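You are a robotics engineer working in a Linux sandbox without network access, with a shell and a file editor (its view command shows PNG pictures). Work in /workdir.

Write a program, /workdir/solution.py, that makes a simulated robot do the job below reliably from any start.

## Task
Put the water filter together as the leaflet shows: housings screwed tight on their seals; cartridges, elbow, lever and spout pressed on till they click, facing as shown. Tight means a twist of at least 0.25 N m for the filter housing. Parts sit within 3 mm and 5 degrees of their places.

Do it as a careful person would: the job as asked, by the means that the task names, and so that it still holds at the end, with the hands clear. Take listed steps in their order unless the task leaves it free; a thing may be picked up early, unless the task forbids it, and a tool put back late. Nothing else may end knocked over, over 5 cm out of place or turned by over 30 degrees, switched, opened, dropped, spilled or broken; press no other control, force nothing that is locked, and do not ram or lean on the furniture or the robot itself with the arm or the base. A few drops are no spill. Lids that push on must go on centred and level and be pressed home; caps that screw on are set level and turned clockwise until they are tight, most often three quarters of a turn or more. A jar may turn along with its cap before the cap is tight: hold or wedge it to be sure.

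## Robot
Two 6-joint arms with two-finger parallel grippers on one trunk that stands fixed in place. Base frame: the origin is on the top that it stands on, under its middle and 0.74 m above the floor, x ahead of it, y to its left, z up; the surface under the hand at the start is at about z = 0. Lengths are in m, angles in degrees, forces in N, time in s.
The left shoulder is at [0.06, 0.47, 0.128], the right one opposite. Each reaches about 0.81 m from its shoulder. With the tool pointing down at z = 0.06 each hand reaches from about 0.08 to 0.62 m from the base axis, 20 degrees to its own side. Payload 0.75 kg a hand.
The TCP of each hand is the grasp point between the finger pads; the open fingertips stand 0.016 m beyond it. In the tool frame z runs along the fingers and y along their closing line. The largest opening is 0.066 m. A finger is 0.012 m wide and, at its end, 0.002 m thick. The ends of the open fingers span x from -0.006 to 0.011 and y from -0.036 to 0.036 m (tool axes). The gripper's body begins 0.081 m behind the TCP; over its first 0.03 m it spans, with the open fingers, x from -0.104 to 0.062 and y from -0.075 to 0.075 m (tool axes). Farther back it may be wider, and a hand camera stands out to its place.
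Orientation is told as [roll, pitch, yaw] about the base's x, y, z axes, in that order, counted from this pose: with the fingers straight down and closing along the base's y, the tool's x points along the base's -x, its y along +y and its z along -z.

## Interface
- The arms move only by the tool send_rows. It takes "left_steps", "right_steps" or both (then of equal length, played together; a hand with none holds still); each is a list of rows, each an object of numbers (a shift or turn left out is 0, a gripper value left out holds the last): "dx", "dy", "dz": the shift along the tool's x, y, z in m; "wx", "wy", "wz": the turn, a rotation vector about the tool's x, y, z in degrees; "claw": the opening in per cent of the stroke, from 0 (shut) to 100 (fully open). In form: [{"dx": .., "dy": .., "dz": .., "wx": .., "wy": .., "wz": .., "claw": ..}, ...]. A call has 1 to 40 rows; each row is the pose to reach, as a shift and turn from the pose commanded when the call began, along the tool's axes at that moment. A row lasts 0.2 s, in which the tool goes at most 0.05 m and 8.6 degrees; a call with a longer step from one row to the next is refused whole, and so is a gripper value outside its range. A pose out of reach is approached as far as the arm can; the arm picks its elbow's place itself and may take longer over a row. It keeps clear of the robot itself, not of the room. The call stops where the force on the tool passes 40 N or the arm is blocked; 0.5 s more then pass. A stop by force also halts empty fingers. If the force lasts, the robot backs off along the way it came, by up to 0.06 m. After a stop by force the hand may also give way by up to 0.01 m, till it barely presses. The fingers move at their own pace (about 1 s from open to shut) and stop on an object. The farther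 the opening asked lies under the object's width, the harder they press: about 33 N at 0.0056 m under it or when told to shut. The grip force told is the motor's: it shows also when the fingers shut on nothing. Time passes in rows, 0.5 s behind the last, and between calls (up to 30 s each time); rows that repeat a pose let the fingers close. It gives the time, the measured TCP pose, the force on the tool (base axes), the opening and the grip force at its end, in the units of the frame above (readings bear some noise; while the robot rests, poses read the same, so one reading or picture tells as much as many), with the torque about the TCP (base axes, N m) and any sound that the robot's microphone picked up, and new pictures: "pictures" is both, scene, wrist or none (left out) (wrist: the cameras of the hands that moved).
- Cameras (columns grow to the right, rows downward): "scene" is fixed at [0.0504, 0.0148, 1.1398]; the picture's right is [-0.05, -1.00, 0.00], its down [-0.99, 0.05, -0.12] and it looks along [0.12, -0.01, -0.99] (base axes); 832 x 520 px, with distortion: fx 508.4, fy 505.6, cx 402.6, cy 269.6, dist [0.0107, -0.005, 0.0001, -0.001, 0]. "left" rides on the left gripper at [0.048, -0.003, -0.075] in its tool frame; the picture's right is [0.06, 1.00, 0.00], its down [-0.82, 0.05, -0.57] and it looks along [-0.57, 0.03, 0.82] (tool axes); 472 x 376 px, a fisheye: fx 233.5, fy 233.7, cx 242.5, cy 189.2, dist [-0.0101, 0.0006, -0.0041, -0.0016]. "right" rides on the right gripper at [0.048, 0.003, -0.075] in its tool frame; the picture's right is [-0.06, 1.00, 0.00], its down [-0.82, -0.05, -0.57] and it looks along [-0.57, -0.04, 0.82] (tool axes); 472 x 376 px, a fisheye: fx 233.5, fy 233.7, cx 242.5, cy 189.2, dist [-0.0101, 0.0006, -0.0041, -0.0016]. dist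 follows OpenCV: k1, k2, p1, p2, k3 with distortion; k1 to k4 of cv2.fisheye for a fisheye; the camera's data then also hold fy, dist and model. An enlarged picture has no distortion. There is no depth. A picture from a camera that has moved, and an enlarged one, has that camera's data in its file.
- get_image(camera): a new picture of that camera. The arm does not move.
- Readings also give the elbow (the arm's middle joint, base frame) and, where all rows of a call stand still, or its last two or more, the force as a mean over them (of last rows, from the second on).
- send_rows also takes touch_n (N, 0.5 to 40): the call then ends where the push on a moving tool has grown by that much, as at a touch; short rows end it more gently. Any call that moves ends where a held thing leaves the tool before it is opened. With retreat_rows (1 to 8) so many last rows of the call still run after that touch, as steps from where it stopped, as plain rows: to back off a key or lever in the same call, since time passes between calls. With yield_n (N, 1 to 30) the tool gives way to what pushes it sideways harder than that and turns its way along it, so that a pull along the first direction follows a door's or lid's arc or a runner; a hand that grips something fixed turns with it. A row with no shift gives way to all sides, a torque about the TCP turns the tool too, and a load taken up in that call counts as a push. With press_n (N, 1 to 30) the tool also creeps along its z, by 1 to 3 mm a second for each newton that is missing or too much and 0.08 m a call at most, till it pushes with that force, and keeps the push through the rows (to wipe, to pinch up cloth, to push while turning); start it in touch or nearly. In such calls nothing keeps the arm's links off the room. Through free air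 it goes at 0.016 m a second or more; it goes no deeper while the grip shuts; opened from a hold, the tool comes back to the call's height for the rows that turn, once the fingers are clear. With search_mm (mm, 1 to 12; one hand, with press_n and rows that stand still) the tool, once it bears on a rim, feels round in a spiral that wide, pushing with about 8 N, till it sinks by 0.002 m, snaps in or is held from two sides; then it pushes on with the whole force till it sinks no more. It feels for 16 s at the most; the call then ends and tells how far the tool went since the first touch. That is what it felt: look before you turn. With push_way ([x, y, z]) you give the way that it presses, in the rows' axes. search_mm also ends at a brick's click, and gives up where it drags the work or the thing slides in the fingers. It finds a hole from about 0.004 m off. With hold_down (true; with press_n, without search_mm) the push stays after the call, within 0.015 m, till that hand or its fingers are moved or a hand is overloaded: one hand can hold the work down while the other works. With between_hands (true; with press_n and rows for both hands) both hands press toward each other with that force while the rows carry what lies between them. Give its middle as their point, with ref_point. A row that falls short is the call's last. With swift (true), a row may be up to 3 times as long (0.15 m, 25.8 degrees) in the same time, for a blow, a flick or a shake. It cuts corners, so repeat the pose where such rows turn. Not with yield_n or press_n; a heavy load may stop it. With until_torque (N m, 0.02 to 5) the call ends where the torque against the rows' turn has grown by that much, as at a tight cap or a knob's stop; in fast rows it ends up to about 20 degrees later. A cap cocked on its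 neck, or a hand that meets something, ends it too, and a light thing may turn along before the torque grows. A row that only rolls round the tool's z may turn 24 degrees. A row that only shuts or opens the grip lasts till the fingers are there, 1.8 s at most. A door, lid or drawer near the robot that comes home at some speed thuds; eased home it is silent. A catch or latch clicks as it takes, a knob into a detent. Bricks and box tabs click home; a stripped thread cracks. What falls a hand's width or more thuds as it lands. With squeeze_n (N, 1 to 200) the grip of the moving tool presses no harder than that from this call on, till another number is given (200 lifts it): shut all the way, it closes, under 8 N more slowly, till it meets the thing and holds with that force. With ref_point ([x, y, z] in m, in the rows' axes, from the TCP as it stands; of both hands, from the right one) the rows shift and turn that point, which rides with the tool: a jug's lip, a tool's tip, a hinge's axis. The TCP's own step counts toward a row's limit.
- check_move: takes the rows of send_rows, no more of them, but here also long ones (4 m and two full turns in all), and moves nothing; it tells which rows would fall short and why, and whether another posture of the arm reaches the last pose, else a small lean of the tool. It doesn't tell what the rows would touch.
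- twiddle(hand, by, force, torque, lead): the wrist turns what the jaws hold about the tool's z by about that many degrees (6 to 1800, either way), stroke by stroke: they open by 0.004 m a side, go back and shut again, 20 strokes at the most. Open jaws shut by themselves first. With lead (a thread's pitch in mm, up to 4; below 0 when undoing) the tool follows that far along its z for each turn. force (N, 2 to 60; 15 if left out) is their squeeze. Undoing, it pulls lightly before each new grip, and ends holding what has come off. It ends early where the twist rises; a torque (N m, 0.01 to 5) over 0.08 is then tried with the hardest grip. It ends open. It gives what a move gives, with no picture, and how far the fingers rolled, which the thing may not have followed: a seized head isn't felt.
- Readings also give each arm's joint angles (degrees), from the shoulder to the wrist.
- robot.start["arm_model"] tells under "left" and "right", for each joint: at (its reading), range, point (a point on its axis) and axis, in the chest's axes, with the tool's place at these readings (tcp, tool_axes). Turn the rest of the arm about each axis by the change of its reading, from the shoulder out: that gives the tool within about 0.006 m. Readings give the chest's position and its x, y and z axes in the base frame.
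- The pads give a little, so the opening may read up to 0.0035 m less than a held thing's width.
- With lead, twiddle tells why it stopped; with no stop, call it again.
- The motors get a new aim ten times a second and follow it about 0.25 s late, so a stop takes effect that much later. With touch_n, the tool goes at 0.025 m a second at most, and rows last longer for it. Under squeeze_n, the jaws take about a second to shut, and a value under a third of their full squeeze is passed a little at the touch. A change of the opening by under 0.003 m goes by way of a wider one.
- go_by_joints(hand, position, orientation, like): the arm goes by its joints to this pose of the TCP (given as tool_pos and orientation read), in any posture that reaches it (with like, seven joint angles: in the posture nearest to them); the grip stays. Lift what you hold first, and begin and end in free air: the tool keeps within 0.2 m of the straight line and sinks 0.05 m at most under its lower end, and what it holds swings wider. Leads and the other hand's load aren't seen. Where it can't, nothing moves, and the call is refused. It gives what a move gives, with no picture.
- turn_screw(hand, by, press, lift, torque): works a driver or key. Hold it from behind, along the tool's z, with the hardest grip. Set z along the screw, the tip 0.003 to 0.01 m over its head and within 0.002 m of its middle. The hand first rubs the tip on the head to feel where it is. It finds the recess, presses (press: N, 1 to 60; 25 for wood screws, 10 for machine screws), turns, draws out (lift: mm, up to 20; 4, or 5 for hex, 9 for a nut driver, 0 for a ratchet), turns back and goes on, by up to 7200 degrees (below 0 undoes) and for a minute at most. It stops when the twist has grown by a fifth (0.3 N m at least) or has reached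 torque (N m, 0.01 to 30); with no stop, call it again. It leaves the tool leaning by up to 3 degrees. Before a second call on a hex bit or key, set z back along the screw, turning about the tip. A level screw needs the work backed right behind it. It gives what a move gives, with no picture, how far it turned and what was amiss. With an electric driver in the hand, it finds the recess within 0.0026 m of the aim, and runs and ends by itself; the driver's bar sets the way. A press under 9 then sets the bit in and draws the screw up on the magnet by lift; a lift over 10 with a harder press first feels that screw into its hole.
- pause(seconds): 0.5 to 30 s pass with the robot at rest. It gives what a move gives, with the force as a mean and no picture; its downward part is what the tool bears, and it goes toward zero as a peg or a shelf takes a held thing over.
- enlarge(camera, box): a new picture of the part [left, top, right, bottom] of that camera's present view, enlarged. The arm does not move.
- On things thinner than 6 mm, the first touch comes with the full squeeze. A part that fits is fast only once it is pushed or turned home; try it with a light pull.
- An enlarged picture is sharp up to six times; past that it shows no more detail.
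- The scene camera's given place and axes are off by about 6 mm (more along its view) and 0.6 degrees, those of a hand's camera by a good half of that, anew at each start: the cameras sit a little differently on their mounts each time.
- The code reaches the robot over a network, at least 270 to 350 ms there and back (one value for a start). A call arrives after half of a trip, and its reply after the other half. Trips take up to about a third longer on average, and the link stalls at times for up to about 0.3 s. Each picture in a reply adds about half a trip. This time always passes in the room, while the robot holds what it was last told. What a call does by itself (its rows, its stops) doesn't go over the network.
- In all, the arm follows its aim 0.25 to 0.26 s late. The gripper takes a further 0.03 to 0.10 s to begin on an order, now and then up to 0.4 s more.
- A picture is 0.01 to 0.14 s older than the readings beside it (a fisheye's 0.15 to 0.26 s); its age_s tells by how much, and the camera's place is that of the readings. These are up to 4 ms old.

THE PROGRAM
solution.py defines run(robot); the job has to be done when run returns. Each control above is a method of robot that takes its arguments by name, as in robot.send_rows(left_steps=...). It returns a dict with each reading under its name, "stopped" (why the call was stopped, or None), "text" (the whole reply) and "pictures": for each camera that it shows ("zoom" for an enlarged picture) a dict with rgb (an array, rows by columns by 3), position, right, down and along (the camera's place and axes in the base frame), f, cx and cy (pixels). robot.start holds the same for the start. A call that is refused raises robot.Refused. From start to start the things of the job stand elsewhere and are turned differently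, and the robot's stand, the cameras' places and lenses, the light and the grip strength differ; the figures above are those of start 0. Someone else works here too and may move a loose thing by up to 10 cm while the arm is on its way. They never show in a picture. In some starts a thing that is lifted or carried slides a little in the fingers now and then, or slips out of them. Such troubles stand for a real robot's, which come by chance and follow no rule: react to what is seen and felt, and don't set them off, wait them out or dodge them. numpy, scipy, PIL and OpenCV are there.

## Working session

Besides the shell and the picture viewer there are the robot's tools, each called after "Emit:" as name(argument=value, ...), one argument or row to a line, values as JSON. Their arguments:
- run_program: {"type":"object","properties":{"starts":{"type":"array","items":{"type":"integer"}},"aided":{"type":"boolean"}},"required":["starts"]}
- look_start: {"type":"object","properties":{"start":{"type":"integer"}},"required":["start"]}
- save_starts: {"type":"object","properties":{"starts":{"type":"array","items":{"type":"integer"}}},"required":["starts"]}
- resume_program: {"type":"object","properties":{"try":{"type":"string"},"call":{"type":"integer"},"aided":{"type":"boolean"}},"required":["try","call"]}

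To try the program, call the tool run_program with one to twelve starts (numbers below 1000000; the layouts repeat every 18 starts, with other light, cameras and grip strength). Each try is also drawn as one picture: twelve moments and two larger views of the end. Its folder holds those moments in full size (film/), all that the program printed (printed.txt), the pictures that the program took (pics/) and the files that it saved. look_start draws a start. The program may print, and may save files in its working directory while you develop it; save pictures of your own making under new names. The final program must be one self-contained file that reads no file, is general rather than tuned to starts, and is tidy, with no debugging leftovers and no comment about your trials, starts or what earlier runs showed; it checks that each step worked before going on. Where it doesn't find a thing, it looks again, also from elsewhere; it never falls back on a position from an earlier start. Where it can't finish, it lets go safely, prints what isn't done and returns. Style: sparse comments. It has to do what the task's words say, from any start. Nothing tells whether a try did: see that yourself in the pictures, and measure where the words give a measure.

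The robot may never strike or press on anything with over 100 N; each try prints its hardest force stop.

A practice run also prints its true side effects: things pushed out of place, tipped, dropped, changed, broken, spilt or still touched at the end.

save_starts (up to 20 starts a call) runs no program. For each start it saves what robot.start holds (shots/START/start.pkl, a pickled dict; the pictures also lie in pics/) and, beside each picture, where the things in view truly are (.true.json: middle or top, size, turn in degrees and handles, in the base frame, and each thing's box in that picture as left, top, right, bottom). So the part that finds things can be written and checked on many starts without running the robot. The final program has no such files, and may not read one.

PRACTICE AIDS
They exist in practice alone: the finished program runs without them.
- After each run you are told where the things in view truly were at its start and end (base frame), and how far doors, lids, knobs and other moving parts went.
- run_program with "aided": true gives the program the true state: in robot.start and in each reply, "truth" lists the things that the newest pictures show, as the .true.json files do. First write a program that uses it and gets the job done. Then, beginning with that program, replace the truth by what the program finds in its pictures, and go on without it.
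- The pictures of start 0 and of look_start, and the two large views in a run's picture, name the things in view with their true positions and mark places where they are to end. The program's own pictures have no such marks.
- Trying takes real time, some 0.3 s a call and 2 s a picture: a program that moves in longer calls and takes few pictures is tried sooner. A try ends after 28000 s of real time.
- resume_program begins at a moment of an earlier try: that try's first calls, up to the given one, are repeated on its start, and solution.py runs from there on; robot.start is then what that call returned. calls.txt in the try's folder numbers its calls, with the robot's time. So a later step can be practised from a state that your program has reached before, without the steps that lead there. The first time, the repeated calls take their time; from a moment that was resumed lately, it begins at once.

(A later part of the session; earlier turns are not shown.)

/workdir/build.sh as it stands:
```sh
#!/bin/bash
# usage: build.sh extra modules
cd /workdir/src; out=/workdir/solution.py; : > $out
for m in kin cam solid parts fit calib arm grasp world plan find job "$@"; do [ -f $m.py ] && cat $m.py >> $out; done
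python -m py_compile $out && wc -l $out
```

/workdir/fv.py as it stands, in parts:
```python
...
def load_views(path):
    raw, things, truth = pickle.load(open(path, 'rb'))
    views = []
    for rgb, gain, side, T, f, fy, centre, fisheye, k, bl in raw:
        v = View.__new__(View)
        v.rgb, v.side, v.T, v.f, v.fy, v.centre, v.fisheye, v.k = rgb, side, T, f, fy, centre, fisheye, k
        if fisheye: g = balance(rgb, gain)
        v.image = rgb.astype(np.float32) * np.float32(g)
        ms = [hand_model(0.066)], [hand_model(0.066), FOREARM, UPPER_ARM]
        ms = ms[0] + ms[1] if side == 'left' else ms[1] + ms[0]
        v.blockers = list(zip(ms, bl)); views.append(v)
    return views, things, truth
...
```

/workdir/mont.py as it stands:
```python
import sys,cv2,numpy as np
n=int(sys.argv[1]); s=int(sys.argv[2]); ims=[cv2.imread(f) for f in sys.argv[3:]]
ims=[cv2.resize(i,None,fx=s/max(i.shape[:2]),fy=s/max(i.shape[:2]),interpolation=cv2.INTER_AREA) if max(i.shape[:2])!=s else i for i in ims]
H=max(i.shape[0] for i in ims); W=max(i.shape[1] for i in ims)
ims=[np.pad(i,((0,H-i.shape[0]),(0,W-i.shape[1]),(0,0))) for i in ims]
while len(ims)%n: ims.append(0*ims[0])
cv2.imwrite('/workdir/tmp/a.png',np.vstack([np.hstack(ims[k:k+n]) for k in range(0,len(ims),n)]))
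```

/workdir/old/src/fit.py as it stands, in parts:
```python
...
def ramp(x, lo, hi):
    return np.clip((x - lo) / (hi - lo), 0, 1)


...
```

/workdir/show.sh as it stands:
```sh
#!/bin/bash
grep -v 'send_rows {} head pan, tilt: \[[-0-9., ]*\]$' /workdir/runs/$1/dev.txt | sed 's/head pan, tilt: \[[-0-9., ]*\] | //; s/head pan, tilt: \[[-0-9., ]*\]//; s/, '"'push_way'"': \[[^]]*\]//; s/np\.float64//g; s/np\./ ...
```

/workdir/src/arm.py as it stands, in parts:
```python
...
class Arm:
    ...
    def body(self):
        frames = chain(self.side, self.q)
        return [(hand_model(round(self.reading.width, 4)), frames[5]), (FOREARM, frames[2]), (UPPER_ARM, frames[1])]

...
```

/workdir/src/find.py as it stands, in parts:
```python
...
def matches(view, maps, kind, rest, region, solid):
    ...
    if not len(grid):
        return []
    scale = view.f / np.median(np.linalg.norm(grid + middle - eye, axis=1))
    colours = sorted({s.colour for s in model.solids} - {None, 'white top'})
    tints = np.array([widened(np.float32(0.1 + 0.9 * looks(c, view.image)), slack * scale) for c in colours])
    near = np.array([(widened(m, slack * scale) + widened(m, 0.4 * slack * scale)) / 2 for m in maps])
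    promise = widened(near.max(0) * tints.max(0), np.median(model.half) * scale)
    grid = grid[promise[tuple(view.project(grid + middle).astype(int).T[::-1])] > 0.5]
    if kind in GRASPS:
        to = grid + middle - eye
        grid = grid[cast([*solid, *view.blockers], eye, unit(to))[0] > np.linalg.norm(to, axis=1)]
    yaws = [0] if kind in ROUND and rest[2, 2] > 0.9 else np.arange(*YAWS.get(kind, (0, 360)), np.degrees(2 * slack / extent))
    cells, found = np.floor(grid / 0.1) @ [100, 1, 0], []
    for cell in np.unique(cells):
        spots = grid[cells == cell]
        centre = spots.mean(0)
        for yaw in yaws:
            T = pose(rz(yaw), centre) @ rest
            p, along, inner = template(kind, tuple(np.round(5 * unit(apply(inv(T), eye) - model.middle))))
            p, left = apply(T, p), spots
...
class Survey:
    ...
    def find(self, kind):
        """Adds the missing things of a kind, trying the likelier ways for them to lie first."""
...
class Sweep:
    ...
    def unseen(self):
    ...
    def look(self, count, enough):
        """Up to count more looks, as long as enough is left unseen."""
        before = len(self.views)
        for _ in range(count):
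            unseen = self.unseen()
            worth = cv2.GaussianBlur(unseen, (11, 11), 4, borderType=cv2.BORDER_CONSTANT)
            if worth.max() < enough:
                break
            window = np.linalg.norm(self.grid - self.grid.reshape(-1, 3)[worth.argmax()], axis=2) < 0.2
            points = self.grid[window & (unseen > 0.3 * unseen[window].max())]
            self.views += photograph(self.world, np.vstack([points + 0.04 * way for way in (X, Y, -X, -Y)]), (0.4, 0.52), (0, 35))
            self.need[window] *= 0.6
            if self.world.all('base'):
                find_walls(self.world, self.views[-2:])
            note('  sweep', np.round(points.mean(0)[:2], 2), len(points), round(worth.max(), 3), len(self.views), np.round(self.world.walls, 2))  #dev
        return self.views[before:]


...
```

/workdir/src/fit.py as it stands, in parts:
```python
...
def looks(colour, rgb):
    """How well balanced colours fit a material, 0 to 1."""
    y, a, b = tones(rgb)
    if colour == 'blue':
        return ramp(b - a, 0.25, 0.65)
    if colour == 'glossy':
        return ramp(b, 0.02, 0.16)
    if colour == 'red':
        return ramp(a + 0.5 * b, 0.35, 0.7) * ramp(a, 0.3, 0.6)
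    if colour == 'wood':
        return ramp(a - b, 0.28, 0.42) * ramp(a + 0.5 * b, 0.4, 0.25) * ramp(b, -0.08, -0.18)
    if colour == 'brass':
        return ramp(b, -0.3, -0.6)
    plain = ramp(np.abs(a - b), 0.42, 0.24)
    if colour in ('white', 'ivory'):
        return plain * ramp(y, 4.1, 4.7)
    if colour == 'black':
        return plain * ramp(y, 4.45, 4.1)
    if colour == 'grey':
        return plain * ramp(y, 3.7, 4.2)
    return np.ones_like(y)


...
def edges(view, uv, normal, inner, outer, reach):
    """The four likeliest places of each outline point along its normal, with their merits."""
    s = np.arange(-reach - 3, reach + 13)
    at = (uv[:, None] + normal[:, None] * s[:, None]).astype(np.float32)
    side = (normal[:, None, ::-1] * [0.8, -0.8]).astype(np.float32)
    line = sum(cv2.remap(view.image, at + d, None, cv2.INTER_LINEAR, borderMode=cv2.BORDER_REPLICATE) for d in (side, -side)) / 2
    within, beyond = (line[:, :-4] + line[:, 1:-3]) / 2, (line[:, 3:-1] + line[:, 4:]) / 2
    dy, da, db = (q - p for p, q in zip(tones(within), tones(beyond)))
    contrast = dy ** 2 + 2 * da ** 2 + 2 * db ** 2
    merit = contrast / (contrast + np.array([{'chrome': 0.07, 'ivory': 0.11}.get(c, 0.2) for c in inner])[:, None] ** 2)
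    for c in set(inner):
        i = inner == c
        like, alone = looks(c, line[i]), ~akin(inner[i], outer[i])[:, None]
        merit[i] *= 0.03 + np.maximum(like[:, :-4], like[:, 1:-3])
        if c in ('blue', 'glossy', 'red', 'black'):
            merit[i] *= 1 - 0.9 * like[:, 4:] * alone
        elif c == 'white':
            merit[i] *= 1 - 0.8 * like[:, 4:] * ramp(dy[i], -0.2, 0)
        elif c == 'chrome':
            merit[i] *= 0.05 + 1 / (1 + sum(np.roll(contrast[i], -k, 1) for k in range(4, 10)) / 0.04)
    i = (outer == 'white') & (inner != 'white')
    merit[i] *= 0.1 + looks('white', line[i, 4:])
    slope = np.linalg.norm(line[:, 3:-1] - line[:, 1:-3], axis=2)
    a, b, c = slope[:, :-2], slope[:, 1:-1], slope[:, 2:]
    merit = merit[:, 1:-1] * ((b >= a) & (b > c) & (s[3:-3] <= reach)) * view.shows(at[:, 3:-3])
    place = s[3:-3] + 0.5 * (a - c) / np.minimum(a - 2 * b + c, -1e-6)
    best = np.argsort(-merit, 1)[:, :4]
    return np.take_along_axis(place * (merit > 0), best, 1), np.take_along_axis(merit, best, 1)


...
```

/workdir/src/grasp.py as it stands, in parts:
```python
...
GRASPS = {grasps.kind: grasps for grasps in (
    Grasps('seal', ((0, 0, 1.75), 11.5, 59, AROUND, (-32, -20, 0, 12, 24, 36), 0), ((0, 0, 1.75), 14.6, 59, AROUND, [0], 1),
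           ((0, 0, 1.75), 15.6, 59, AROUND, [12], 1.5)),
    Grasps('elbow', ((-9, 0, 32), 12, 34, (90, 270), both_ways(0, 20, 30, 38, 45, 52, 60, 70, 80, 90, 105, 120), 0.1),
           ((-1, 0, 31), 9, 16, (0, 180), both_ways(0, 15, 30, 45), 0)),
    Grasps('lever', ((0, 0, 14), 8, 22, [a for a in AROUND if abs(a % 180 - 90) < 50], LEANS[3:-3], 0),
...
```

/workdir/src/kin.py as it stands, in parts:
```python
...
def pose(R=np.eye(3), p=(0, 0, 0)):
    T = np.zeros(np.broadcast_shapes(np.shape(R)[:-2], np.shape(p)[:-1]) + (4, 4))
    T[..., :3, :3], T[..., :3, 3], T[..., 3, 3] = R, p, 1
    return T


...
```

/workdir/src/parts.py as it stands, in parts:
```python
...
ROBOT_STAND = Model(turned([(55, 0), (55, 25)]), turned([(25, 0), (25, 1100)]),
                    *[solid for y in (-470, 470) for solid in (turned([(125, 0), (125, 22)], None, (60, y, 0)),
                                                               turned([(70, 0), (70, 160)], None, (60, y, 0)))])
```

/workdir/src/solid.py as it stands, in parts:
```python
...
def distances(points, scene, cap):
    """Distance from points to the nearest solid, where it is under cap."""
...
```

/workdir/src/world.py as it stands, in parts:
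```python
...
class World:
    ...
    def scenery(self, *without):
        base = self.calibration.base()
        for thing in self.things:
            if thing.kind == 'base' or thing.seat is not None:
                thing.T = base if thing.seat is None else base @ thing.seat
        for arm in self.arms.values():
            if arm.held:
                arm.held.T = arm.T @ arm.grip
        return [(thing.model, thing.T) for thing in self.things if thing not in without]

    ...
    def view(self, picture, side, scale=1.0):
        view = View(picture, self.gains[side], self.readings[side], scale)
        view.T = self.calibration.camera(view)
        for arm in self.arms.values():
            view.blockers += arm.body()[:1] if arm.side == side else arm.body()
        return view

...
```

```bash
cd /workdir && python - <<'E'
s = open('src/fit.py').read()
s = s.replace("""        if c in ('blue', 'glossy', 'red', 'black'):
            merit[i] *= 1 - 0.9 * like[:, 4:] * alone
""", """        if c == 'glossy':
            like = np.where(np.isin(outer[i], ('grey', 'white'))[:, None], looks('blue', line[i]), like)
        if c in ('blue', 'glossy', 'red', 'black'):
            merit[i] *= 1 - 0.9 * like[:, 4:] * alone
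""")
s = s.replace("""        return plain * ramp(y, 4.45, 4.1)
""", """        return np.maximum(plain, ramp(y, 3.85, 3.6) * ramp(np.abs(a - b), 0.6, 0.45)) * ramp(y, 4.45, 4.1)
""")
open('src/fit.py', 'w').write(s)
E
OMP_NUM_THREADS=1 python t24.py carbon,lever,housing 2>&1 | cut -c1-170; ./show.sh 018_start22 | grep -E 'inspect carbon' | cut -c1-220; python mont.py 3 520 runs/018_start22/o0{161,170,208,218,227}_inspect.jpg
```

```text
017_start21 | leve 1.00 0.98 1.00 | carb 1.00 | hous 0.86 | hous 0.93 0.97 0.92 0.99
017_start22
017_start23 | leve 1.00 0.98 0.93 | carb 0.99 | hous 0.89 | hous 0.96
017_start24 | leve 0.98 0.98 | carb 0.89 1.00 | hous 0.87 | hous 0.95 0.97
017_start25 | leve 0.98 0.98 0.96 | carb 0.62 0.91 | hous 0.87 0.96 0.88 | hous 0.88 0.87
017_start26 | leve 0.92 0.93 | carb 0.82 | hous 0.94 0.86 | hous 0.97 0.70
017_start27
017_start28 | leve 0.75 | carb 1.00 | hous 0.95 0.85 | hous 0.80 0.99
017_start29 | leve 0.89 0.98 | carb 0.93 | hous 0.91 0.94 | hous 0.93 0.96
017_start30 | leve 0.92 0.89 1.00 0.87 | carb 0.89 | hous 0.88 0.86 | hous 0.91
017_start31 | leve 0.97 | carb | hous 0.76 0.93 0.93 | hous 0.87
017_start32 | leve 0.89 0.95 | carb 0.78 0.96 0.99 | hous 0.94 0.95 | hous 0.93
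018_start22 | leve 0.98 1.00 | carb 0.99 | hous 0.88 | hous 0.94
018_start25 | leve 0.81 1.00 | carb 0.96 | hous 0.81 | hous 0.86
018_start30 | leve 1.00 | carb 0.88 0.90 | hous | hous 0.84
lever [0.75 0.88 0.92 0.98 1.  ]
carbon [0.62 0.81 0.89 0.93 1.  ]
housing [0.7  0.84 0.87 0.92 0.97]
[125 331s]   inspect carbon False est-true [-54.9,476.6,-0.5] yaw 6.7/107 tilt 0.4/0
[160 415s]   inspect carbon False est-true [-35.3,450.5,-1.1] yaw -2.8/107 tilt 4.6/0
[169 439s]   inspect carbon False est-true [0.3,-3.1,-2.0] yaw 3.1/107 tilt 0.2/0
[207 535s]   inspect carbon False est-true [-81.0,-446.3,0.6] yaw 3.3/107 tilt 3.1/0
```

```bash
cd /workdir && python - <<'E'
def sub(f, a, b):
    s = open(f).read(); assert s.count(a) == 1, (f, a, s.count(a)); open(f, 'w').write(s.replace(a, b))
sub('src/world.py', """        for arm in self.arms.values():
            view.blockers += arm.body()[:1] if arm.side == side else arm.body()
""", """        view.blockers = [piece for arm in self.arms.values() for piece in arm.body()]
""")
sub('fv.py', "ms = ms[0] + ms[1] if side == 'left' else ms[1] + ms[0]", "ms = ms[1] * 2 if len(bl) == 6 else ms[0] + ms[1] if side == 'left' else ms[1] + ms[0]")
sub('src/find.py', """    if kind in GRASPS:
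        to = grid + middle - eye
""", """    if kind in GRASPS:
        grid = grid[distances(grid + 0.005 * Z, [(ROBOT_STAND, pose())], np.ones(len(grid))) > 0]
        to = grid + middle - eye
""")
sub('src/find.py', """            points = self.grid[window & (unseen > 0.3 * unseen[window].max())]
""", """            window &= unseen > 0.3 * unseen[window].max()
            points = self.grid[window]
""")
sub('src/find.py', "self.need[window] *= 0.6", "self.need[window] *= 0.5")
E
cat sub.py
./build.sh devlib exp
```

```text
def sub(f,a,b,n=1):
    f=f if '/' in f else f'/workdir/src/{f}.py'
    s=open(f).read(); assert s.count(a)>=1,(f,a); assert n is None or s.count(a)==n,(f,a,s.count(a)); open(f,'w').write(s.replace(a,b))
1949 /workdir/solution.py
```

Emit:
run_program(
  starts=[0,3,5],
  aided=true,
)

```text
start 0: the program ran to its end; ended at 1623 s after 781 calls; force stops 0; side effects: none; picture: runs/019_start0/film.png
truly, at the start (base frame, m): water filter foot middle [0.301, 0.024, 0.03], turned 94.0 degrees; filter seal middle [0.262, 0.412, 0.015], turned 92.0 degrees; filter seal middle [0.267, 0.302, 0.015], turned 92.0 degrees; inlet elbow middle [0.322, 0.174, 0.008], turned -122.0 degrees; flow lever middle [0.161, -0.283, 0.013], turned 96.0 degrees; sediment cartridge middle [0.447, 0.073, 0.05], turned -136.0 degrees; carbon cartridge middle [0.39, 0.468, 0.054], turned -57.0 degrees; filter housing middle [0.233, -0.2, 0.076], turned 58.0 degrees; filter housing middle [0.555, -0.262, 0.072], turned 119.0 degrees; filter spout middle [0.38, -0.274, 0.088], turned -99.0 degrees; grey cartridge tray middle [0.34, 0.36, 0.01], turned -88.0 degrees; grey housing tray middle [0.316, -0.264, 0.01], turned -99.0 degrees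; filter leaflet middle [0.625, 0.06, 0.133], turned -90.0 degrees
truly, at the end (base frame, m): water filter foot middle [0.303, 0.024, 0.03], turned 94.0 degrees; filter seal middle [0.27, 0.071, 0.034], turned 47.0 degrees; filter seal middle [0.276, -0.028, 0.034], turned 68.0 degrees; inlet elbow middle [0.355, -0.054, 0.055], turned 93.0 degrees; flow lever middle [0.36, 0.1, 0.052], turned 95.0 degrees; sediment cartridge middle [0.276, -0.028, 0.098], turned -152.0 degrees; carbon cartridge middle [0.27, 0.072, 0.099], turned -120.0 degrees; filter housing middle [0.27, 0.072, 0.108], turned -169.0 degrees; filter housing middle [0.276, -0.028, 0.108], turned -174.0 degrees; filter spout middle [0.377, 0.028, 0.117], turned 93.0 degrees; grey cartridge tray middle [0.34, 0.36, 0.01], turned -88.0 degrees; grey housing tray middle [0.315, -0.264, 0.01], turned -99.0 degrees
elbow: the elbow is not where it was
first housing: the housing slipped out of the fingers
first housing: the housing slipped out of the fingers
first housing: the housing is not where it was

start 3: the program ran to its end; ended at 1386 s after 656 calls; force stops 0; side effects: none; picture: runs/019_start3/film.png
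truly, at the start (base frame, m): water filter foot middle [0.336, -0.035, 0.03], turned -92.0 degrees; filter seal middle [0.282, 0.335, 0.015], turned 90.0 degrees; filter seal middle [0.282, 0.225, 0.015], turned 90.0 degrees; inlet elbow middle [0.478, 0.006, 0.008], turned -83.0 degrees; flow lever middle [0.18, -0.128, 0.012], turned 95.0 degrees; sediment cartridge middle [0.423, 0.373, 0.054], turned -43.0 degrees; carbon cartridge middle [0.038, 0.233, 0.05], turned 116.0 degrees; filter housing middle [0.467, -0.165, 0.072], turned 13.0 degrees; filter housing middle [0.265, -0.31, 0.076], turned 12.0 degrees; filter spout middle [0.409, -0.385, 0.088], turned -81.0 degrees; grey cartridge tray middle [0.357, 0.28, 0.01], turned -90.0 degrees; filter leaflet middle [0.625, -0.04, 0.133], turned -90.0 degrees; grey housing tray middle [0.345, -0.395, 0.01], turned -81.0 degrees
truly, at the end (base frame, m): water filter foot middle [0.337, -0.035, 0.03], turned -92.0 degrees; filter seal middle [0.366, -0.087, 0.034], turned 30.0 degrees; filter seal middle [0.368, 0.014, 0.034], turned 88.0 degrees; inlet elbow middle [0.292, 0.047, 0.055], turned -91.0 degrees; flow lever middle [0.274, -0.106, 0.052], turned -91.0 degrees; sediment cartridge middle [0.368, 0.014, 0.098], turned -85.0 degrees; carbon cartridge middle [0.366, -0.086, 0.098], turned 35.0 degrees; filter housing middle [0.369, 0.014, 0.108], turned 30.0 degrees; filter housing middle [0.366, -0.086, 0.108], turned 16.0 degrees; filter spout middle [0.263, -0.033, 0.117], turned -92.0 degrees; grey housing tray middle [0.345, -0.395, 0.01], turned -81.0 degrees; grey cartridge tray middle [0.358, 0.279, 0.01], turned -90.0 degrees
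elbow: the elbow has not clicked
spout: the spout cannot be made out in the hand

start 5: the program ran to its end; ended at 2643 s after 1052 calls; force stops 0; side effects: none; picture: runs/019_start5/film.png
truly, at the start (base frame, m): water filter foot middle [0.24, 0.062, 0.03], turned -91.0 degrees; filter seal middle [0.22, 0.38, 0.015], turned 90.0 degrees; filter seal middle [0.22, 0.27, 0.015], turned 90.0 degrees; inlet elbow middle [0.377, 0.036, 0.008], turned 48.0 degrees; flow lever middle [0.231, -0.117, 0.012], turned 146.0 degrees; sediment cartridge middle [0.365, 0.384, 0.054], turned -39.0 degrees; carbon cartridge middle [0.366, 0.523, 0.05], turned 116.0 degrees; filter housing middle [0.394, -0.055, 0.072], turned -130.0 degrees; filter housing middle [0.359, -0.409, 0.076], turned 138.0 degrees; filter spout middle [0.333, -0.308, 0.088], turned -90.0 degrees; filter leaflet middle [0.575, 0.01, 0.133], turned -90.0 degrees; grey cartridge tray middle [0.295, 0.325, 0.01], turned -90.0 degrees; grey housing tray middle [0.268, -0.308, 0.01], turned -90.0 degrees
truly, at the end (base frame, m): water filter foot middle [0.241, 0.063, 0.03], turned -90.0 degrees; filter seal middle [0.27, 0.013, 0.034], turned 55.0 degrees; filter seal middle [0.271, 0.113, 0.034], turned 78.0 degrees; inlet elbow middle [0.194, 0.144, 0.055], turned -90.0 degrees; flow lever middle [0.179, -0.009, 0.052], turned -90.0 degrees; sediment cartridge middle [0.271, 0.113, 0.099], turned -82.0 degrees; carbon cartridge middle [0.271, 0.013, 0.099], turned 42.0 degrees; filter housing middle [0.271, 0.113, 0.108], turned -138.0 degrees; filter housing middle [0.271, 0.013, 0.108], turned -174.0 degrees; filter spout middle [0.145, 0.138, 0.03], turned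 -5.0 degrees; grey cartridge tray middle [0.295, 0.326, 0.01], turned -90.0 degrees; grey housing tray middle [0.268, -0.308, 0.01], turned -90.0 degrees
spout: the spout is not where it was
spout: the spout is not where it was
spout: the spout is not where it was
spout: the spout is not where it was
spout: the spout is not where it was
spout: the spout is not where it was
spout: no spout can be brought to its place
spout: no spout can be brought to its place
Stopped: the spout failed too often. Not done: spout.
```

```bash
cd /workdir; ./show.sh 019_start0 | grep -vE ' rank | sweep | review |cal ' | awk '/PLAN first seal/{p=1} p' | cut -c1-200 | head -150
```

```text
[81 218s] PLAN first seal left True 0.31 row 2 lean 2 0 yaw -0
[84 222s]   sight seal 0.92 491 [0.1,-0.7,0.9] [-1.2,0.2,-1.0] est-true [-1.2,0.6,-0.3] yaw -3.4/92 tilt 0.9/0
[89 228s]   sight seal 0.97 468 [-0.3,-0.1,0.2] [-0.6,-0.0,1.1] est-true [-1.5,0.5,-0.1] yaw -2.4/92 tilt 0.4/0
[92 234s]   width 57.9
[99 244s]   base 0.78/576 anchor 0.90/460 [0.5,1.2,0.8] [0.3,-0.0,0.0]
[99 244s]   measure ['0.96/147','0.97/459'] [-0.5,0.0,0.5] [1.1,-0.5,-0.2] est-true [-1.6,0.7,0.1] yaw -26.7/68 tilt 1.3/1
[105 250s]   base 0.81/512 anchor 0.93/404 [0.5,1.6,0.7] [0.2,-0.1,0.1]
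[105 250s]   measure ['0.97/140','0.90/460'] [0.3,0.0,-0.1] [0.1,0.0,0.8] est-true [-1.1,0.8,-0.2] yaw -25.9/68 tilt 0.2/1
[108 256s]   hover [-0.5,-0.6,21.2] [0.1,-0.1,-0.0]
[109 258s]   lowered [-0.5,-0.2,10.1] [-0.3,-0.2,0.1] F [1,-2,4] T [0.33,0.12,0.02] []
[116 265s]   base 0.91/636 anchor 0.95/570 [0.4,1.4,1.0] [0.3,-0.0,0.2]
[116 265s]   check first seal ['0.93/151','0.65/283'] 0.5 tilt 0.7 yaw -117.2 TRUE mid [-51.1,29.6,34.0] yaw -25 tilt 0
[116 265s] DONE first seal
[116 265s] PLAN second seal left True 0.3 row 2 lean 1 0 yaw 0
[120 275s]   sight seal 0.93 480 [1.1,-0.3,0.3] [-0.3,0.4,-0.6] est-true [-0.1,0.8,-0.1] yaw 3.0/92 tilt 0.3/0
[125 281s]   sight seal 0.96 467 [0.1,-0.2,0.3] [0.1,0.2,0.1] est-true [0.0,0.6,0.2] yaw 3.1/92 tilt 0.4/0
[127 286s]   width 57.7
[134 296s]   base 0.83/445 anchor 0.90/536 [-0.8,1.0,0.7] [0.3,0.1,0.2]
[134 296s]   measure ['0.96/102','0.97/460'] [-0.5,0.1,0.5] [0.3,-0.5,-1.5] est-true [-1.2,0.5,0.6] yaw -42.6/48 tilt 0.7/0
[141 303s]   base 0.81/422 anchor 0.89/514 [-1.1,1.3,1.2] [0.2,0.1,0.3]
[141 303s]   measure ['0.93/98','0.89/462'] [0.3,-0.0,-0.3] [0.1,0.0,1.1] est-true [-1.3,0.3,0.4] yaw -41.6/48 tilt 0.6/0
[143 309s]   hover [0.1,0.4,20.6] [-0.0,-0.1,-0.0]
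[144 312s]   lowered [0.7,-0.2,7.2] [0.2,-0.0,-0.1] F [1,-2,4] T [0.33,0.14,0.04] []
[151 318s]   base 0.93/590 anchor 0.89/562 [-1.0,1.0,0.8] [0.3,0.2,0.3]
[151 318s]   check second seal ['0.92/107','0.74/281'] 0.4 tilt 0.1 yaw -136.7 TRUE mid [49.2,29.6,34.0] yaw -46 tilt 0
[151 318s] DONE second seal
[151 318s] PLAN elbow left False 3.33 row 4 lean 2 0 yaw -157
[155 328s]   sight elbow 0.97 236 [-1.0,1.9,1.7] [0.0,-0.3,0.5] est-true [-0.7,0.7,-0.7] yaw -121.5/-122 tilt 89.5/90
[161 335s]   sight elbow 0.11 229 [7.3,7.4,-0.3] [-0.0,-0.5,12.9] est-true [-27.7,-12.3,-0.7] yaw -121.5/-121 tilt 89.5/90
[161 335s] TROUBLE the elbow is not where it was
[185 387s]   inspect spout False est-true [321.7,2.4,-80.3] yaw 35.8/-99 tilt 92.0/2
[195 430s]   inspect elbow True est-true [-0.9,-0.6,-2.2] yaw -121.0/-121 tilt 89.6/90
[216 475s]   inspect spout True est-true [-1.3,1.6,-1.9] yaw -99.1/-99 tilt 2.3/2
[217 482s] PLAN elbow left False 3.99 row 4 lean 3 0 yaw 129
[220 487s]   sight elbow 0.97 237 [0.4,1.5,1.6] [0.7,-0.3,-0.5] est-true [-0.5,0.8,-0.7] yaw -121.5/-121 tilt 89.5/90
[224 491s]   sight elbow 0.91 230 [-0.2,-0.4,0.4] [0.4,-0.1,0.1] est-true [-0.7,0.4,-0.3] yaw -121.4/-121 tilt 89.4/90
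[226 496s]   width 33.2
[245 532s]   inspect elbow True est-true [-0.8,0.9,-0.7] yaw -136.9/-137 tilt 89.7/90
[245 532s] PLAN elbow left True 1.93 row 33 lean 38 52 yaw -0
[249 542s]   sight elbow 0.93 236 [-0.3,0.7,0.3] [0.2,-0.3,-0.2] est-true [-1.1,1.7,-0.4] yaw -137.2/-137 tilt 89.7/90
[253 546s]   sight elbow 0.86 229 [0.1,-0.3,-0.1] [-0.1,0.1,0.0] est-true [-0.9,1.4,-0.5] yaw -137.1/-137 tilt 89.7/90
[256 552s]   width 33.1
[264 571s]   base 0.88/442 anchor 0.87/601 [0.4,1.0,1.1] [-0.1,0.1,-0.1]
[264 571s]   measure ['0.89/62','0.88/118'] [-1.9,0.7,-6.1] [0.0,6.5,-0.8] est-true [-2.1,0.5,0.2] yaw 92.8/92 tilt 6.7/7
[272 580s]   base 0.74/378 anchor 0.87/573 [0.5,1.2,1.1] [-0.1,0.0,-0.1]
[272 580s]   measure ['0.89/61','0.79/98'] [-0.1,0.2,-0.5] [-0.1,-0.0,0.1] est-true [-2.6,1.0,-0.5] yaw 94.6/94 tilt 0.4/0
[276 588s]   hover [0.3,-0.2,19.7] [-0.2,0.1,0.1]
[277 591s]   lowered [-0.5,-0.5,9.0] [-0.3,-0.1,-0.2] F [0,-2,4] T [0.21,0.1,0.31] []
[278 593s] send_rows {} heard: snap
[278 593s]   press 2 [-0.1,-0.1,-0.3] [0.1,-0.1,-0.2] F [-2,-2,8] T [0.05,0.2,-0.09] ['snap']
[284 598s]   base 0.82/439 anchor 0.89/673 [0.6,0.6,1.7] [-0.1,0.1,0.0]
[284 598s]   check elbow ['0.84/54','0.92/134'] -0.2 tilt 0.5 yaw -0.7 TRUE mid [-81.4,-46.4,55.0] yaw -1 tilt 0
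[284 598s] DONE elbow
[284 598s] PLAN lever right True 2.41 row 15 lean 35 30 yaw 60
[288 612s]   sight lever 0.88 222 [-0.8,1.6,0.6] [-1.0,1.0,-1.2] est-true [-1.9,3.0,-1.8] yaw 95.8/96 tilt 4.4/4
[293 618s]   sight lever 0.99 223 [0.1,0.2,0.2] [-1.3,-1.2,0.4] est-true [-1.8,3.2,-1.6] yaw 96.2/96 tilt 6.0/4
[296 623s]   width 21.2
[303 636s]   base 0.93/214 anchor 0.81/563 [1.0,-1.2,0.5] [0.2,-0.1,0.2]
[303 636s]   measure ['0.75/94','0.85/149'] [-2.8,-1.4,2.8] [-3.0,2.2,-5.5] est-true [-1.3,1.7,-1.4] yaw 148.6/148 tilt 3.6/4
[308 641s]   base 0.90/165 anchor 0.81/515 [1.0,-0.9,0.6] [0.2,-0.1,0.2]
[308 641s]   measure ['0.81/97','0.92/151'] [-0.2,-0.4,0.1] [-0.4,-0.3,-0.3] est-true [-1.4,1.5,-0.8] yaw 153.6/153 tilt 1.0/2
[313 650s]   hover [0.6,1.5,16.8] [0.6,-0.2,0.2]
[314 653s]   lowered [-0.6,0.2,3.7] [0.1,-0.2,0.0] F [1,4,5] T [-0.29,0.15,-0.16] []
[320 658s]   base 0.96/366 anchor 0.79/590 [1.6,-0.6,0.8] [0.3,-0.1,0.2]
[320 658s]   check lever ['1.00/124','0.82/219'] 1.0 tilt 5.0 yaw 57.0 TRUE mid [83.3,-55.9,52.0] yaw 56 tilt 6
[320 658s] STROKE left 51 -57 1.5
[325 674s]   sight lever 0.95 219 [0.9,0.8,-0.4] [0.1,1.4,-0.3] est-true [-0.2,2.9,-1.2] yaw 150.6/150 tilt 6.2/6
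[330 680s]   sight lever 0.97 218 [0.1,-0.3,0.3] [-0.4,0.4,0.1] est-true [-0.1,2.6,-1.0] yaw 150.6/150 tilt 6.7/6
[333 686s]   width 20.8
[335 694s] send_rows {} heard: snap
[335 694s]   press 2 [0.4,-2.1,-1.3] [0.0,0.0,-0.3] F [10,-14,-1] T [0.31,0.3,0.02] ['snap']
[339 698s]   base 0.95/363 anchor 0.95/363 [0.8,-0.0,0.1] [0.1,-0.0,0.1]
[339 698s]   check lever ['0.95/221'] -1.9 tilt 0.3 yaw 1.2 TRUE mid [71.8,-62.2,52.0] yaw 1 tilt 0
[339 698s] DONE lever
[339 698s] PLAN sediment cartridge left True 0.26 row 5 lean 22 15 yaw 0
[343 706s]   sight sediment 1.0 150 [-0.9,3.3,0.0] [-0.3,-0.3,-0.2] est-true [2.8,-3.1,0.0] yaw 6.4/-136 tilt 7.9/0
[347 711s]   sight sediment 1.0 150 [-0.7,1.1,0.2] [1.6,0.6,-0.7] est-true [2.1,-1.9,0.3] yaw 5.6/-136 tilt 6.4/0
[349 715s]   width 36.4
[356 726s]   base 0.88/351 anchor 0.94/357 [1.4,-0.7,-0.1] [0.3,-0.1,-0.2]
[356 726s]   measure ['0.98/106','0.93/77'] [-4.3,8.6,0.3] [5.7,2.6,1.4] est-true [-0.5,2.3,-0.8] yaw -9.5/-152 tilt 6.4/7
[362 733s]   base 0.93/261 anchor 0.95/382 [1.4,-0.7,-0.2] [0.3,-0.1,-0.0]
[362 733s]   measure ['0.97/96','0.93/84'] [-0.2,0.6,0.5] [0.2,0.2,0.3] est-true [-0.9,1.6,-0.3] yaw -9.4/-152 tilt 0.1/0
[364 738s]   hover [0.8,-0.2,17.1] [0.1,-0.1,0.1]
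[365 740s]   lowered [-0.4,-1.2,8.5] [-0.1,-0.0,0.0] F [-1,-2,6] T [0.38,0.15,-0.06] []
[370 743s]   base 0.94/262 anchor 0.95/387 [1.2,-0.4,-0.4] [0.3,-0.1,0.0]
[370 743s]   measure ['0.96/93','0.94/84'] [0.4,0.9,0.4] [0.6,-0.4,0.1] est-true [-1.1,2.2,-1.1] yaw -9.6/-152 tilt 0.9/1
[372 748s]   hover [-0.1,0.3,16.3] [0.1,-0.1,-0.1]
[373 751s]   lowered [0.1,0.2,7.7] [-0.2,-0.0,0.1] F [0,1,8] T [0.5,0.16,-0.09] []
[374 753s]   press 2 [-0.7,-1.6,4.9] [-0.6,-0.1,-0.1] F [1,-2,12] T [0.47,0.17,-0.06] []
[375 755s]   press 5 [-0.8,-0.6,3.8] [-0.3,0.1,0.4] F [-4,8,8] T [-0.54,-0.05,0.05] []
[376 756s] send_rows {} heard: snap
[376 756s]   press 8 [-0.7,-0.0,-0.0] [0.2,0.2,-0.0] F [-6,10,8] T [-0.39,0.1,0.14] ['snap']
[382 761s]   base 0.95/424 anchor 0.96/393 [1.7,-1.0,-0.1] [0.2,-0.0,0.0]
[382 761s]   check sediment cartridge ['0.98/121','0.84/39'] -0.0 tilt 0.4 yaw -102.0 TRUE mid [-50.1,29.6,98.0] yaw 114 tilt 0
[382 761s] DONE sediment cartridge
[382 761s] PLAN carbon cartridge left True 0.13 row 6 lean 2 0 yaw 0
[387 776s]   sight carbon 0.89 296 [0.5,-0.7,0.8] [-0.7,-1.5,-0.9] est-true [-1.0,0.5,-1.1] yaw -8.8/-57 tilt 0.2/0
[391 781s]   sight carbon 0.91 307 [0.3,-0.1,0.6] [-0.1,-0.0,-0.7] est-true [-0.7,0.3,-0.5] yaw -9.5/-57 tilt 0.1/0
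[393 785s]   width 35.8
[400 798s]   base 0.96/292 anchor 0.92/316 [0.5,-0.5,0.4] [-0.1,-0.2,-0.1]
[400 798s]   measure ['0.68/95','0.93/297'] [-1.9,-1.0,-3.3] [-0.7,1.0,2.5] est-true [-1.9,0.8,1.0] yaw -68.6/-119 tilt 1.1/0
[405 802s]   base 0.94/321 anchor 0.90/325 [0.7,-0.7,0.3] [-0.1,-0.1,-0.1]
[405 802s]   measure ['0.62/110','0.87/301'] [0.1,1.2,-1.0] [0.4,-0.5,0.1] est-true [-1.2,1.3,0.0] yaw -68.6/-119 tilt 0.4/1
[407 807s]   hover [0.6,-0.2,16.0] [0.0,-0.1,-0.0]
[408 810s]   lowered [-0.1,-0.4,6.3] [0.0,0.0,0.1] F [1,-2,8] T [0.39,0.2,0.03] []
[409 812s]   press 2 [-0.0,-0.7,1.1] [-0.1,-0.1,0.1] F [0,-2,12] T [0.53,0.25,0.01] []
[410 814s] send_rows {} heard: snap
[410 814s]   press 5 [-0.0,-0.4,0.4] [-0.1,-0.1,0.1] F [0,-2,12] T [0.28,0.31,0.01] ['snap']
[416 819s]   base 0.96/359 anchor 0.92/313 [0.9,-0.4,0.4] [-0.0,-0.2,-0.1]
[416 819s]   check carbon cartridge ['0.75/134','0.97/350'] 0.3 tilt 0.5 yaw -160.6 TRUE mid [49.2,29.6,99.0] yaw 147 tilt 0
[416 819s] DONE carbon cartridge
[416 819s] PLAN first housing right True 0.36 row 2 lean 28 30 yaw 0
[421 832s]   sight housing 0.99 284 [-3.5,-2.2,0.9] [-0.6,-1.7,0.3] est-true [-1.7,0.3,-0.7] yaw -0.5/119 tilt 0.7/0
[428 841s]   sight housing 0.98 252 [-0.2,0.3,0.2] [0.1,0.4,0.1] est-true [-1.9,0.6,-0.4] yaw -0.4/119 tilt 0.8/0
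[433 850s]   width 37.9
[435 856s] send_rows {} stopped in row 15 (right hand): the held thing left the tool; the commanded pose is now the measured one
[435 856s] TROUBLE the housing slipped out of the fingers
[458 905s]   inspect housing True est-true [-1.7,0.9,-1.2] yaw 7.4/7 tilt 90.3/90
[459 914s] PLAN first housing right True 0.55 row 6 lean 24 24 yaw 0
[463 921s]   sight housing 0.93 251 [0.9,2.6,1.1] [-0.1,0.2,-0.4] est-true [-0.5,2.2,0.1] yaw -3.0/58 tilt 0.3/0
[468 926s]   sight housing 0.9 281 [0.0,-0.1,0.3] [0.0,0.0,0.4] est-true [-0.5,2.1,0.4] yaw -2.6/58 tilt 0.3/0
[471 932s]   width 37.8
[473 938s] send_rows {} heard: thud | stopped in row 13 (right hand): the held thing left the tool; the commanded pose is now the measured one
[473 938s] TROUBLE the housing slipped out of the fingers
[495 980s]   inspect housing True est-true [-1.5,1.8,-0.8] yaw 6.0/5 tilt 90.7/90
[496 988s] PLAN first housing right True 0.93 row 8 lean 43 48 yaw 0
[500 995s]   sight housing 0.83 237 [-0.1,-2.5,-0.6] [-0.9,0.1,-0.4] est-true [-1.4,-0.2,-1.8] yaw 7.0/7 tilt 89.3/90
[504 999s]   sight housing 0.59 250 [-0.2,0.1,-0.3] [-0.1,0.4,0.2] est-true [-1.4,-0.2,-1.8] yaw 7.0/7 tilt 89.3/90
[504 999s] TROUBLE the housing is not where it was
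[527 1045s]   inspect housing True est-true [-1.4,1.8,-1.1] yaw 7.6/7 tilt 90.4/90
[528 1052s] PLAN first housing right True 0.94 row 1 lean 46 45 yaw 0
[531 1056s]   sight housing 0.89 309 [0.1,-0.2,0.4] [-0.6,0.1,-0.5] est-true [-1.4,1.6,-0.8] yaw 7.2/7 tilt 89.9/90
[536 1062s]   sight housing 0.89 325 [-0.0,0.4,-0.0] [-0.0,0.0,-0.0] est-true [-1.4,2.0,-0.8] yaw 7.2/7 tilt 89.9/90
[541 1071s]   width 39.1
[548 1085s]   base 0.96/205 anchor 0.96/212 [0.9,1.9,0.6] [0.2,0.1,-0.1]
[548 1085s]   measure ['0.67/101','0.88/241'] [1.5,-1.8,1.7] [-1.1,-0.6,0.9] est-true [-0.9,0.5,0.2] yaw 125.1/-163 tilt 1.1/0
[553 1090s]   base 0.98/214 anchor 0.91/223 [0.8,1.8,0.5] [0.2,0.1,-0.0]
[553 1090s]   measure ['0.74/98','0.90/239'] [-0.1,0.8,0.6] [0.2,0.1,0.1] est-true [-0.8,0.7,-0.5] yaw 125.0/-163 tilt 0.1/1
[554 1093s]   hover [-0.3,-0.0,117.7] [0.0,0.1,-0.1]
[555 1095s]   lowered [-1.3,0.6,98.9] [0.2,0.4,-0.2] F [3,15,5] T [-0.26,0.17,-0.19] []
[563 1103s]   base 0.98/301 anchor 0.92/268 [1.5,1.0,0.6] [0.2,0.1,-0.0]
[563 1103s]   measure ['0.72/87','0.84/240'] [0.3,0.6,0.3] [0.1,-0.1,-0.2] est-true [-1.0,1.0,0.2] yaw 124.5/-163 tilt 0.1/1
[564 1107s]   hover [-0.5,0.5,21.3] [-0.1,0.2,-0.0]
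[565 1109s]   lowered [-0.3,-0.1,9.3] [-0.4,0.1,0.3] F [1,6,6] T [-0.34,0.19,-0.23] []
[566 1110s]   down [1.4,0.6,9.2] [-0.2,-0.6,0.4] F [-2,3,13] T [-0.42,-0.05,-0.34] []
[572 1115s]   base 0.98/366 anchor 0.95/278 [1.6,1.2,0.4] [0.2,0.1,-0.1]
[572 1115s]   check first housing ['0.88/100','0.92/348'] 9.0 tilt 0.2 yaw 29.8 TRUE mid [-50.1,29.6,117.0] yaw 103 tilt 0
[572 1115s] STROKE right 7 -150 3.4
[577 1126s]   sight housing 0.89 260 [1.1,0.7,1.0] [0.4,0.1,-2.7] est-true [-0.6,2.0,0.8] yaw 121.2/-163 tilt 0.2/0
[582 1132s]   sight housing 0.92 279 [0.2,0.3,0.1] [-0.0,0.1,-0.4] est-true [-0.4,2.3,0.9] yaw 120.9/-163 tilt 0.3/0
```

View /workdir/runs/019_start0/film.png

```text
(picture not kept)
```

```bash
cd /workdir && ./show.sh 019_start0 | grep -vE ' rank | sweep | review |cal ' | awk '/\[582 /{p=1} p' | cut -c1-170 | head -90; for r in 0 3 5; do tail -1 runs/019_start$r/dev.txt; ls runs/019_start$r/p0*.png | wc -l; stat -c '%y' runs/019_start$r/dev.txt runs/019_start$r/p0000_left.png; done
```

```text
[582 1132s]   sight housing 0.92 279 [0.2,0.3,0.1] [-0.0,0.1,-0.4] est-true [-0.4,2.3,0.9] yaw 120.9/-163 tilt 0.3/0
[585 1138s]   width 39.2
[586 1150s]   turn 150 1.2 F [-3,-20,-2] T [0.42,-0.22,0.23] []
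[591 1161s]   width 38.7
[592 1171s]   turn 300 2.2 F [-3,-20,-3] T [0.45,-0.35,0.22] []
[598 1184s]   width 38.6
[599 1195s]   turn 450 3.3 F [-3,-20,-2] T [0.22,0.19,0.24] []
[605 1208s]   width 37.8
[606 1217s]   turn 600 4.3 F [-3,-21,-5] T [0.83,-0.29,0.25] []
[610 1228s]   width 37.9
[611 1239s]   turn 750 5.8 F [-5,-23,-4] T [0.69,-0.25,0.22] []
[616 1251s]   width 37.8
[617 1262s]   turn 900 6.8 F [-4,-21,-4] T [0.7,0.07,0.27] []
[621 1273s]   width 38.3
[622 1284s]   turn 1050 7.9 F [-6,-23,-3] T [0.82,-0.07,0.21] []
[628 1297s]   width 38.2
[629 1300s] send_rows {'until_torque': 0.35} stopped in row 5 (right hand): the torque grew by the amount asked; the commanded pose is now the measured one
[629 1300s]   stop stopped in row 5 (right hand): the torque grew by the amount asked; the commanded pose is now the measured one -27 F [-8,-8,-8] T [0.63,-0.53,-0.54]
[630 1302s]   turn 1077 7.7 F [10,11,1] T [-0.24,0.41,0.94] []
[631 1304s]   turn 1087 7.8 F [13,16,0] T [-0.28,0.43,1.15] []
[636 1310s]   base 1.00/129 anchor 1.00/129 [2.2,-0.2,0.8] [0.0,-0.2,-0.8]
[636 1310s]   check first housing ['0.95/258'] 0.6 tilt 0.3 yaw -8.5 TRUE mid [-50.5,29.7,108.0] yaw 92 tilt 0
[636 1310s] DONE first housing
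[636 1310s] PLAN second housing right True 0.99 row 1 lean 47 45 yaw 0
[640 1316s]   sight housing 0.92 307 [-1.7,0.6,0.7] [-1.2,-0.3,-0.1] est-true [-2.6,0.8,-0.4] yaw 5.7/5 tilt 89.7/90
[645 1322s]   sight housing 0.92 318 [0.7,0.5,0.4] [0.2,-0.2,-0.0] est-true [-1.9,1.4,-0.0] yaw 5.7/5 tilt 89.9/90
[648 1328s]   width 38.5
[656 1347s]   base 1.00/88 anchor 0.85/198 [0.9,0.6,-0.8] [0.2,-0.0,-0.1]
[656 1347s]   measure ['0.68/83','0.87/200'] [2.4,1.7,0.4] [0.3,-0.8,0.1] est-true [-0.5,1.9,-0.6] yaw 138.3/-156 tilt 0.8/1
[662 1353s]   base 1.00/107 anchor 0.90/215 [1.2,1.0,-0.6] [0.2,-0.0,0.0]
[662 1353s]   measure ['0.79/89','0.88/197'] [-0.3,-1.5,-0.1] [-0.9,-0.0,0.2] est-true [-1.1,1.2,-0.5] yaw 138.4/-157 tilt 0.9/1
[663 1356s]   hover [-0.3,-0.2,116.9] [-0.0,0.2,-0.1]
[664 1359s]   lowered [-0.8,-0.2,97.6] [0.0,0.3,-0.3] F [3,15,4] T [-0.24,0.19,-0.13] []
[673 1368s]   base 0.98/224 anchor 0.84/293 [1.2,0.3,-0.7] [0.2,0.0,0.1]
[673 1368s]   measure ['0.76/182','0.90/180'] [-1.2,0.7,-2.4] [0.2,0.5,0.1] est-true [-1.0,1.8,0.3] yaw 138.5/-160 tilt 0.4/1
[678 1377s]   hover [-0.5,-1.2,19.3] [-0.4,0.2,-0.2]
[679 1379s]   lowered [-2.4,1.5,11.5] [0.1,0.4,-0.2] F [0,2,5] T [-0.26,0.08,-0.22] []
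[680 1381s]   down [1.3,2.2,9.6] [0.5,-0.5,0.2] F [-1,-3,6] T [0.41,0.0,0.23] []
[686 1386s]   base 1.00/250 anchor 0.87/324 [1.2,-0.1,-0.6] [0.2,0.1,0.0]
[686 1386s]   check second housing ['0.74/212','0.93/345'] 8.9 tilt 0.3 yaw 47.3 TRUE mid [49.6,29.4,117.0] yaw 107 tilt 0
[686 1386s] STROKE left 4 -225 2.4
[690 1400s]   sight housing 0.99 308 [-0.1,-0.0,0.5] [0.3,-0.0,0.3] est-true [-1.8,1.8,0.2] yaw 140.6/-160 tilt 0.1/0
[694 1405s]   sight housing 0.96 304 [0.1,-0.3,-0.1] [0.0,-0.1,0.7] est-true [-1.7,1.5,0.1] yaw 141.3/-160 tilt 0.0/0
[696 1410s]   width 38.7
[698 1421s]   turn 225 1.9 F [3,-6,14] T [0.26,0.0,0.12] []
[703 1435s]   width 37.9
[705 1448s]   turn 450 4.3 F [2,-4,14] T [-0.15,0.23,0.05] []
[710 1461s]   width 39.1
[712 1473s]   turn 675 6.6 F [2,-6,15] T [0.37,0.31,0.03] []
[717 1487s]   width 37.9
[719 1501s]   turn 900 8.9 F [1,-3,14] T [0.14,0.05,0.13] []
[723 1514s]   width 38.9
[724 1517s] send_rows {'until_torque': 0.35} stopped in row 11 (left hand): the torque grew by the amount asked; the commanded pose is now the measured one
[724 1517s]   stop stopped in row 11 (left hand): the torque grew by the amount asked; the commanded pose is now the measured one -57 F [0,-2,1] T [-0.45,-0.22,-0.09]
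[725 1519s]   turn 957 9.5 F [6,-9,4] T [0.23,0.33,0.06] []
[726 1526s] send_rows {'until_torque': 0.35} stopped in row 27 (left hand): the torque grew by the amount asked; the commanded pose is now the measured one
[726 1526s]   stop stopped in row 27 (left hand): the torque grew by the amount asked; the commanded pose is now the measured one -202 F [-1,6,0] T [-0.09,-0.08,-0.63]
[727 1528s]   turn 1102 10.7 F [0,-4,3] T [0.0,-0.09,0.8] []
[728 1529s]   turn 1112 10.7 F [1,-2,2] T [0.3,0.09,1.0] []
[733 1535s]   base 0.93/269 anchor 0.93/269 [0.4,0.5,0.0] [-0.0,-0.0,0.6]
[733 1535s]   check second housing ['0.97/347'] 0.2 tilt 0.1 yaw -159.0 TRUE mid [50.2,29.6,108.0] yaw 97 tilt 0
[733 1535s] DONE second housing
[733 1535s] PLAN spout right True 1.46 row 128 lean 16 15 yaw -0
[738 1548s]   sight spout 0.91 213 [1.4,0.7,1.7] [1.4,-2.4,1.5] est-true [-1.0,1.3,-0.0] yaw -98.8/-99 tilt 2.1/2
[743 1554s]   sight spout 0.96 267 [0.1,-0.5,0.5] [-0.1,0.3,-0.4] est-true [-0.9,0.8,0.5] yaw -99.2/-99 tilt 1.8/2
[747 1562s]   width 8.9
[755 1579s]   base 0.93/146 anchor 0.88/246 [-0.7,1.3,0.6] [0.2,-0.0,0.1]
[755 1579s]   measure ['0.70/205','0.71/243'] [1.8,1.6,-2.5] [-0.4,0.1,-0.3] est-true [-0.9,1.7,-1.8] yaw 93.4/93 tilt 1.1/1
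[764 1588s]   base 0.92/175 anchor 0.85/247 [-1.1,1.3,0.8] [0.2,-0.1,0.1]
[764 1588s]   measure ['0.64/219','0.74/246'] [0.1,-1.3,0.2] [-0.5,0.2,-0.2] est-true [-1.3,1.5,-1.6] yaw 93.5/94 tilt 0.4/0
[769 1598s]   hover [0.8,1.0,22.7] [0.4,-0.2,0.1]
[770 1601s]   lowered [0.7,-0.8,5.6] [-0.1,-0.1,-0.2] F [2,4,5] T [-0.21,0.22,-0.02] []
[771 1603s] send_rows {} heard: snap
[771 1603s]   press 2 [-0.0,-0.4,-1.5] [-0.1,-0.0,-0.2] F [-2,-3,8] T [0.23,-0.06,0.03] ['snap']
[777 1608s]   base 0.92/226 anchor 0.86/269 [-0.7,1.0,0.6] [0.2,-0.1,0.1]
[777 1608s]   check spout ['0.72/242','0.97/221'] -1.2 tilt 0.2 yaw -0.2 TRUE mid [-1.2,-74.1,117.0] yaw -1 tilt 0
[777 1608s] DONE spout
[781 1623s] END cpu 120.363535574
[781 1623s] END cpu 120.363535574
313
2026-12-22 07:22:03.306559267 +0000
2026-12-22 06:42:35.738446082 +0000
[656 1386s] END cpu 91.322347658
249
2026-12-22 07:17:34.931540569 +0000
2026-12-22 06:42:35.750446083 +0000
[1052 2643s] END cpu 569.504039442
458
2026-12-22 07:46:36.286629684 +0000
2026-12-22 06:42:35.678446079 +0000
```

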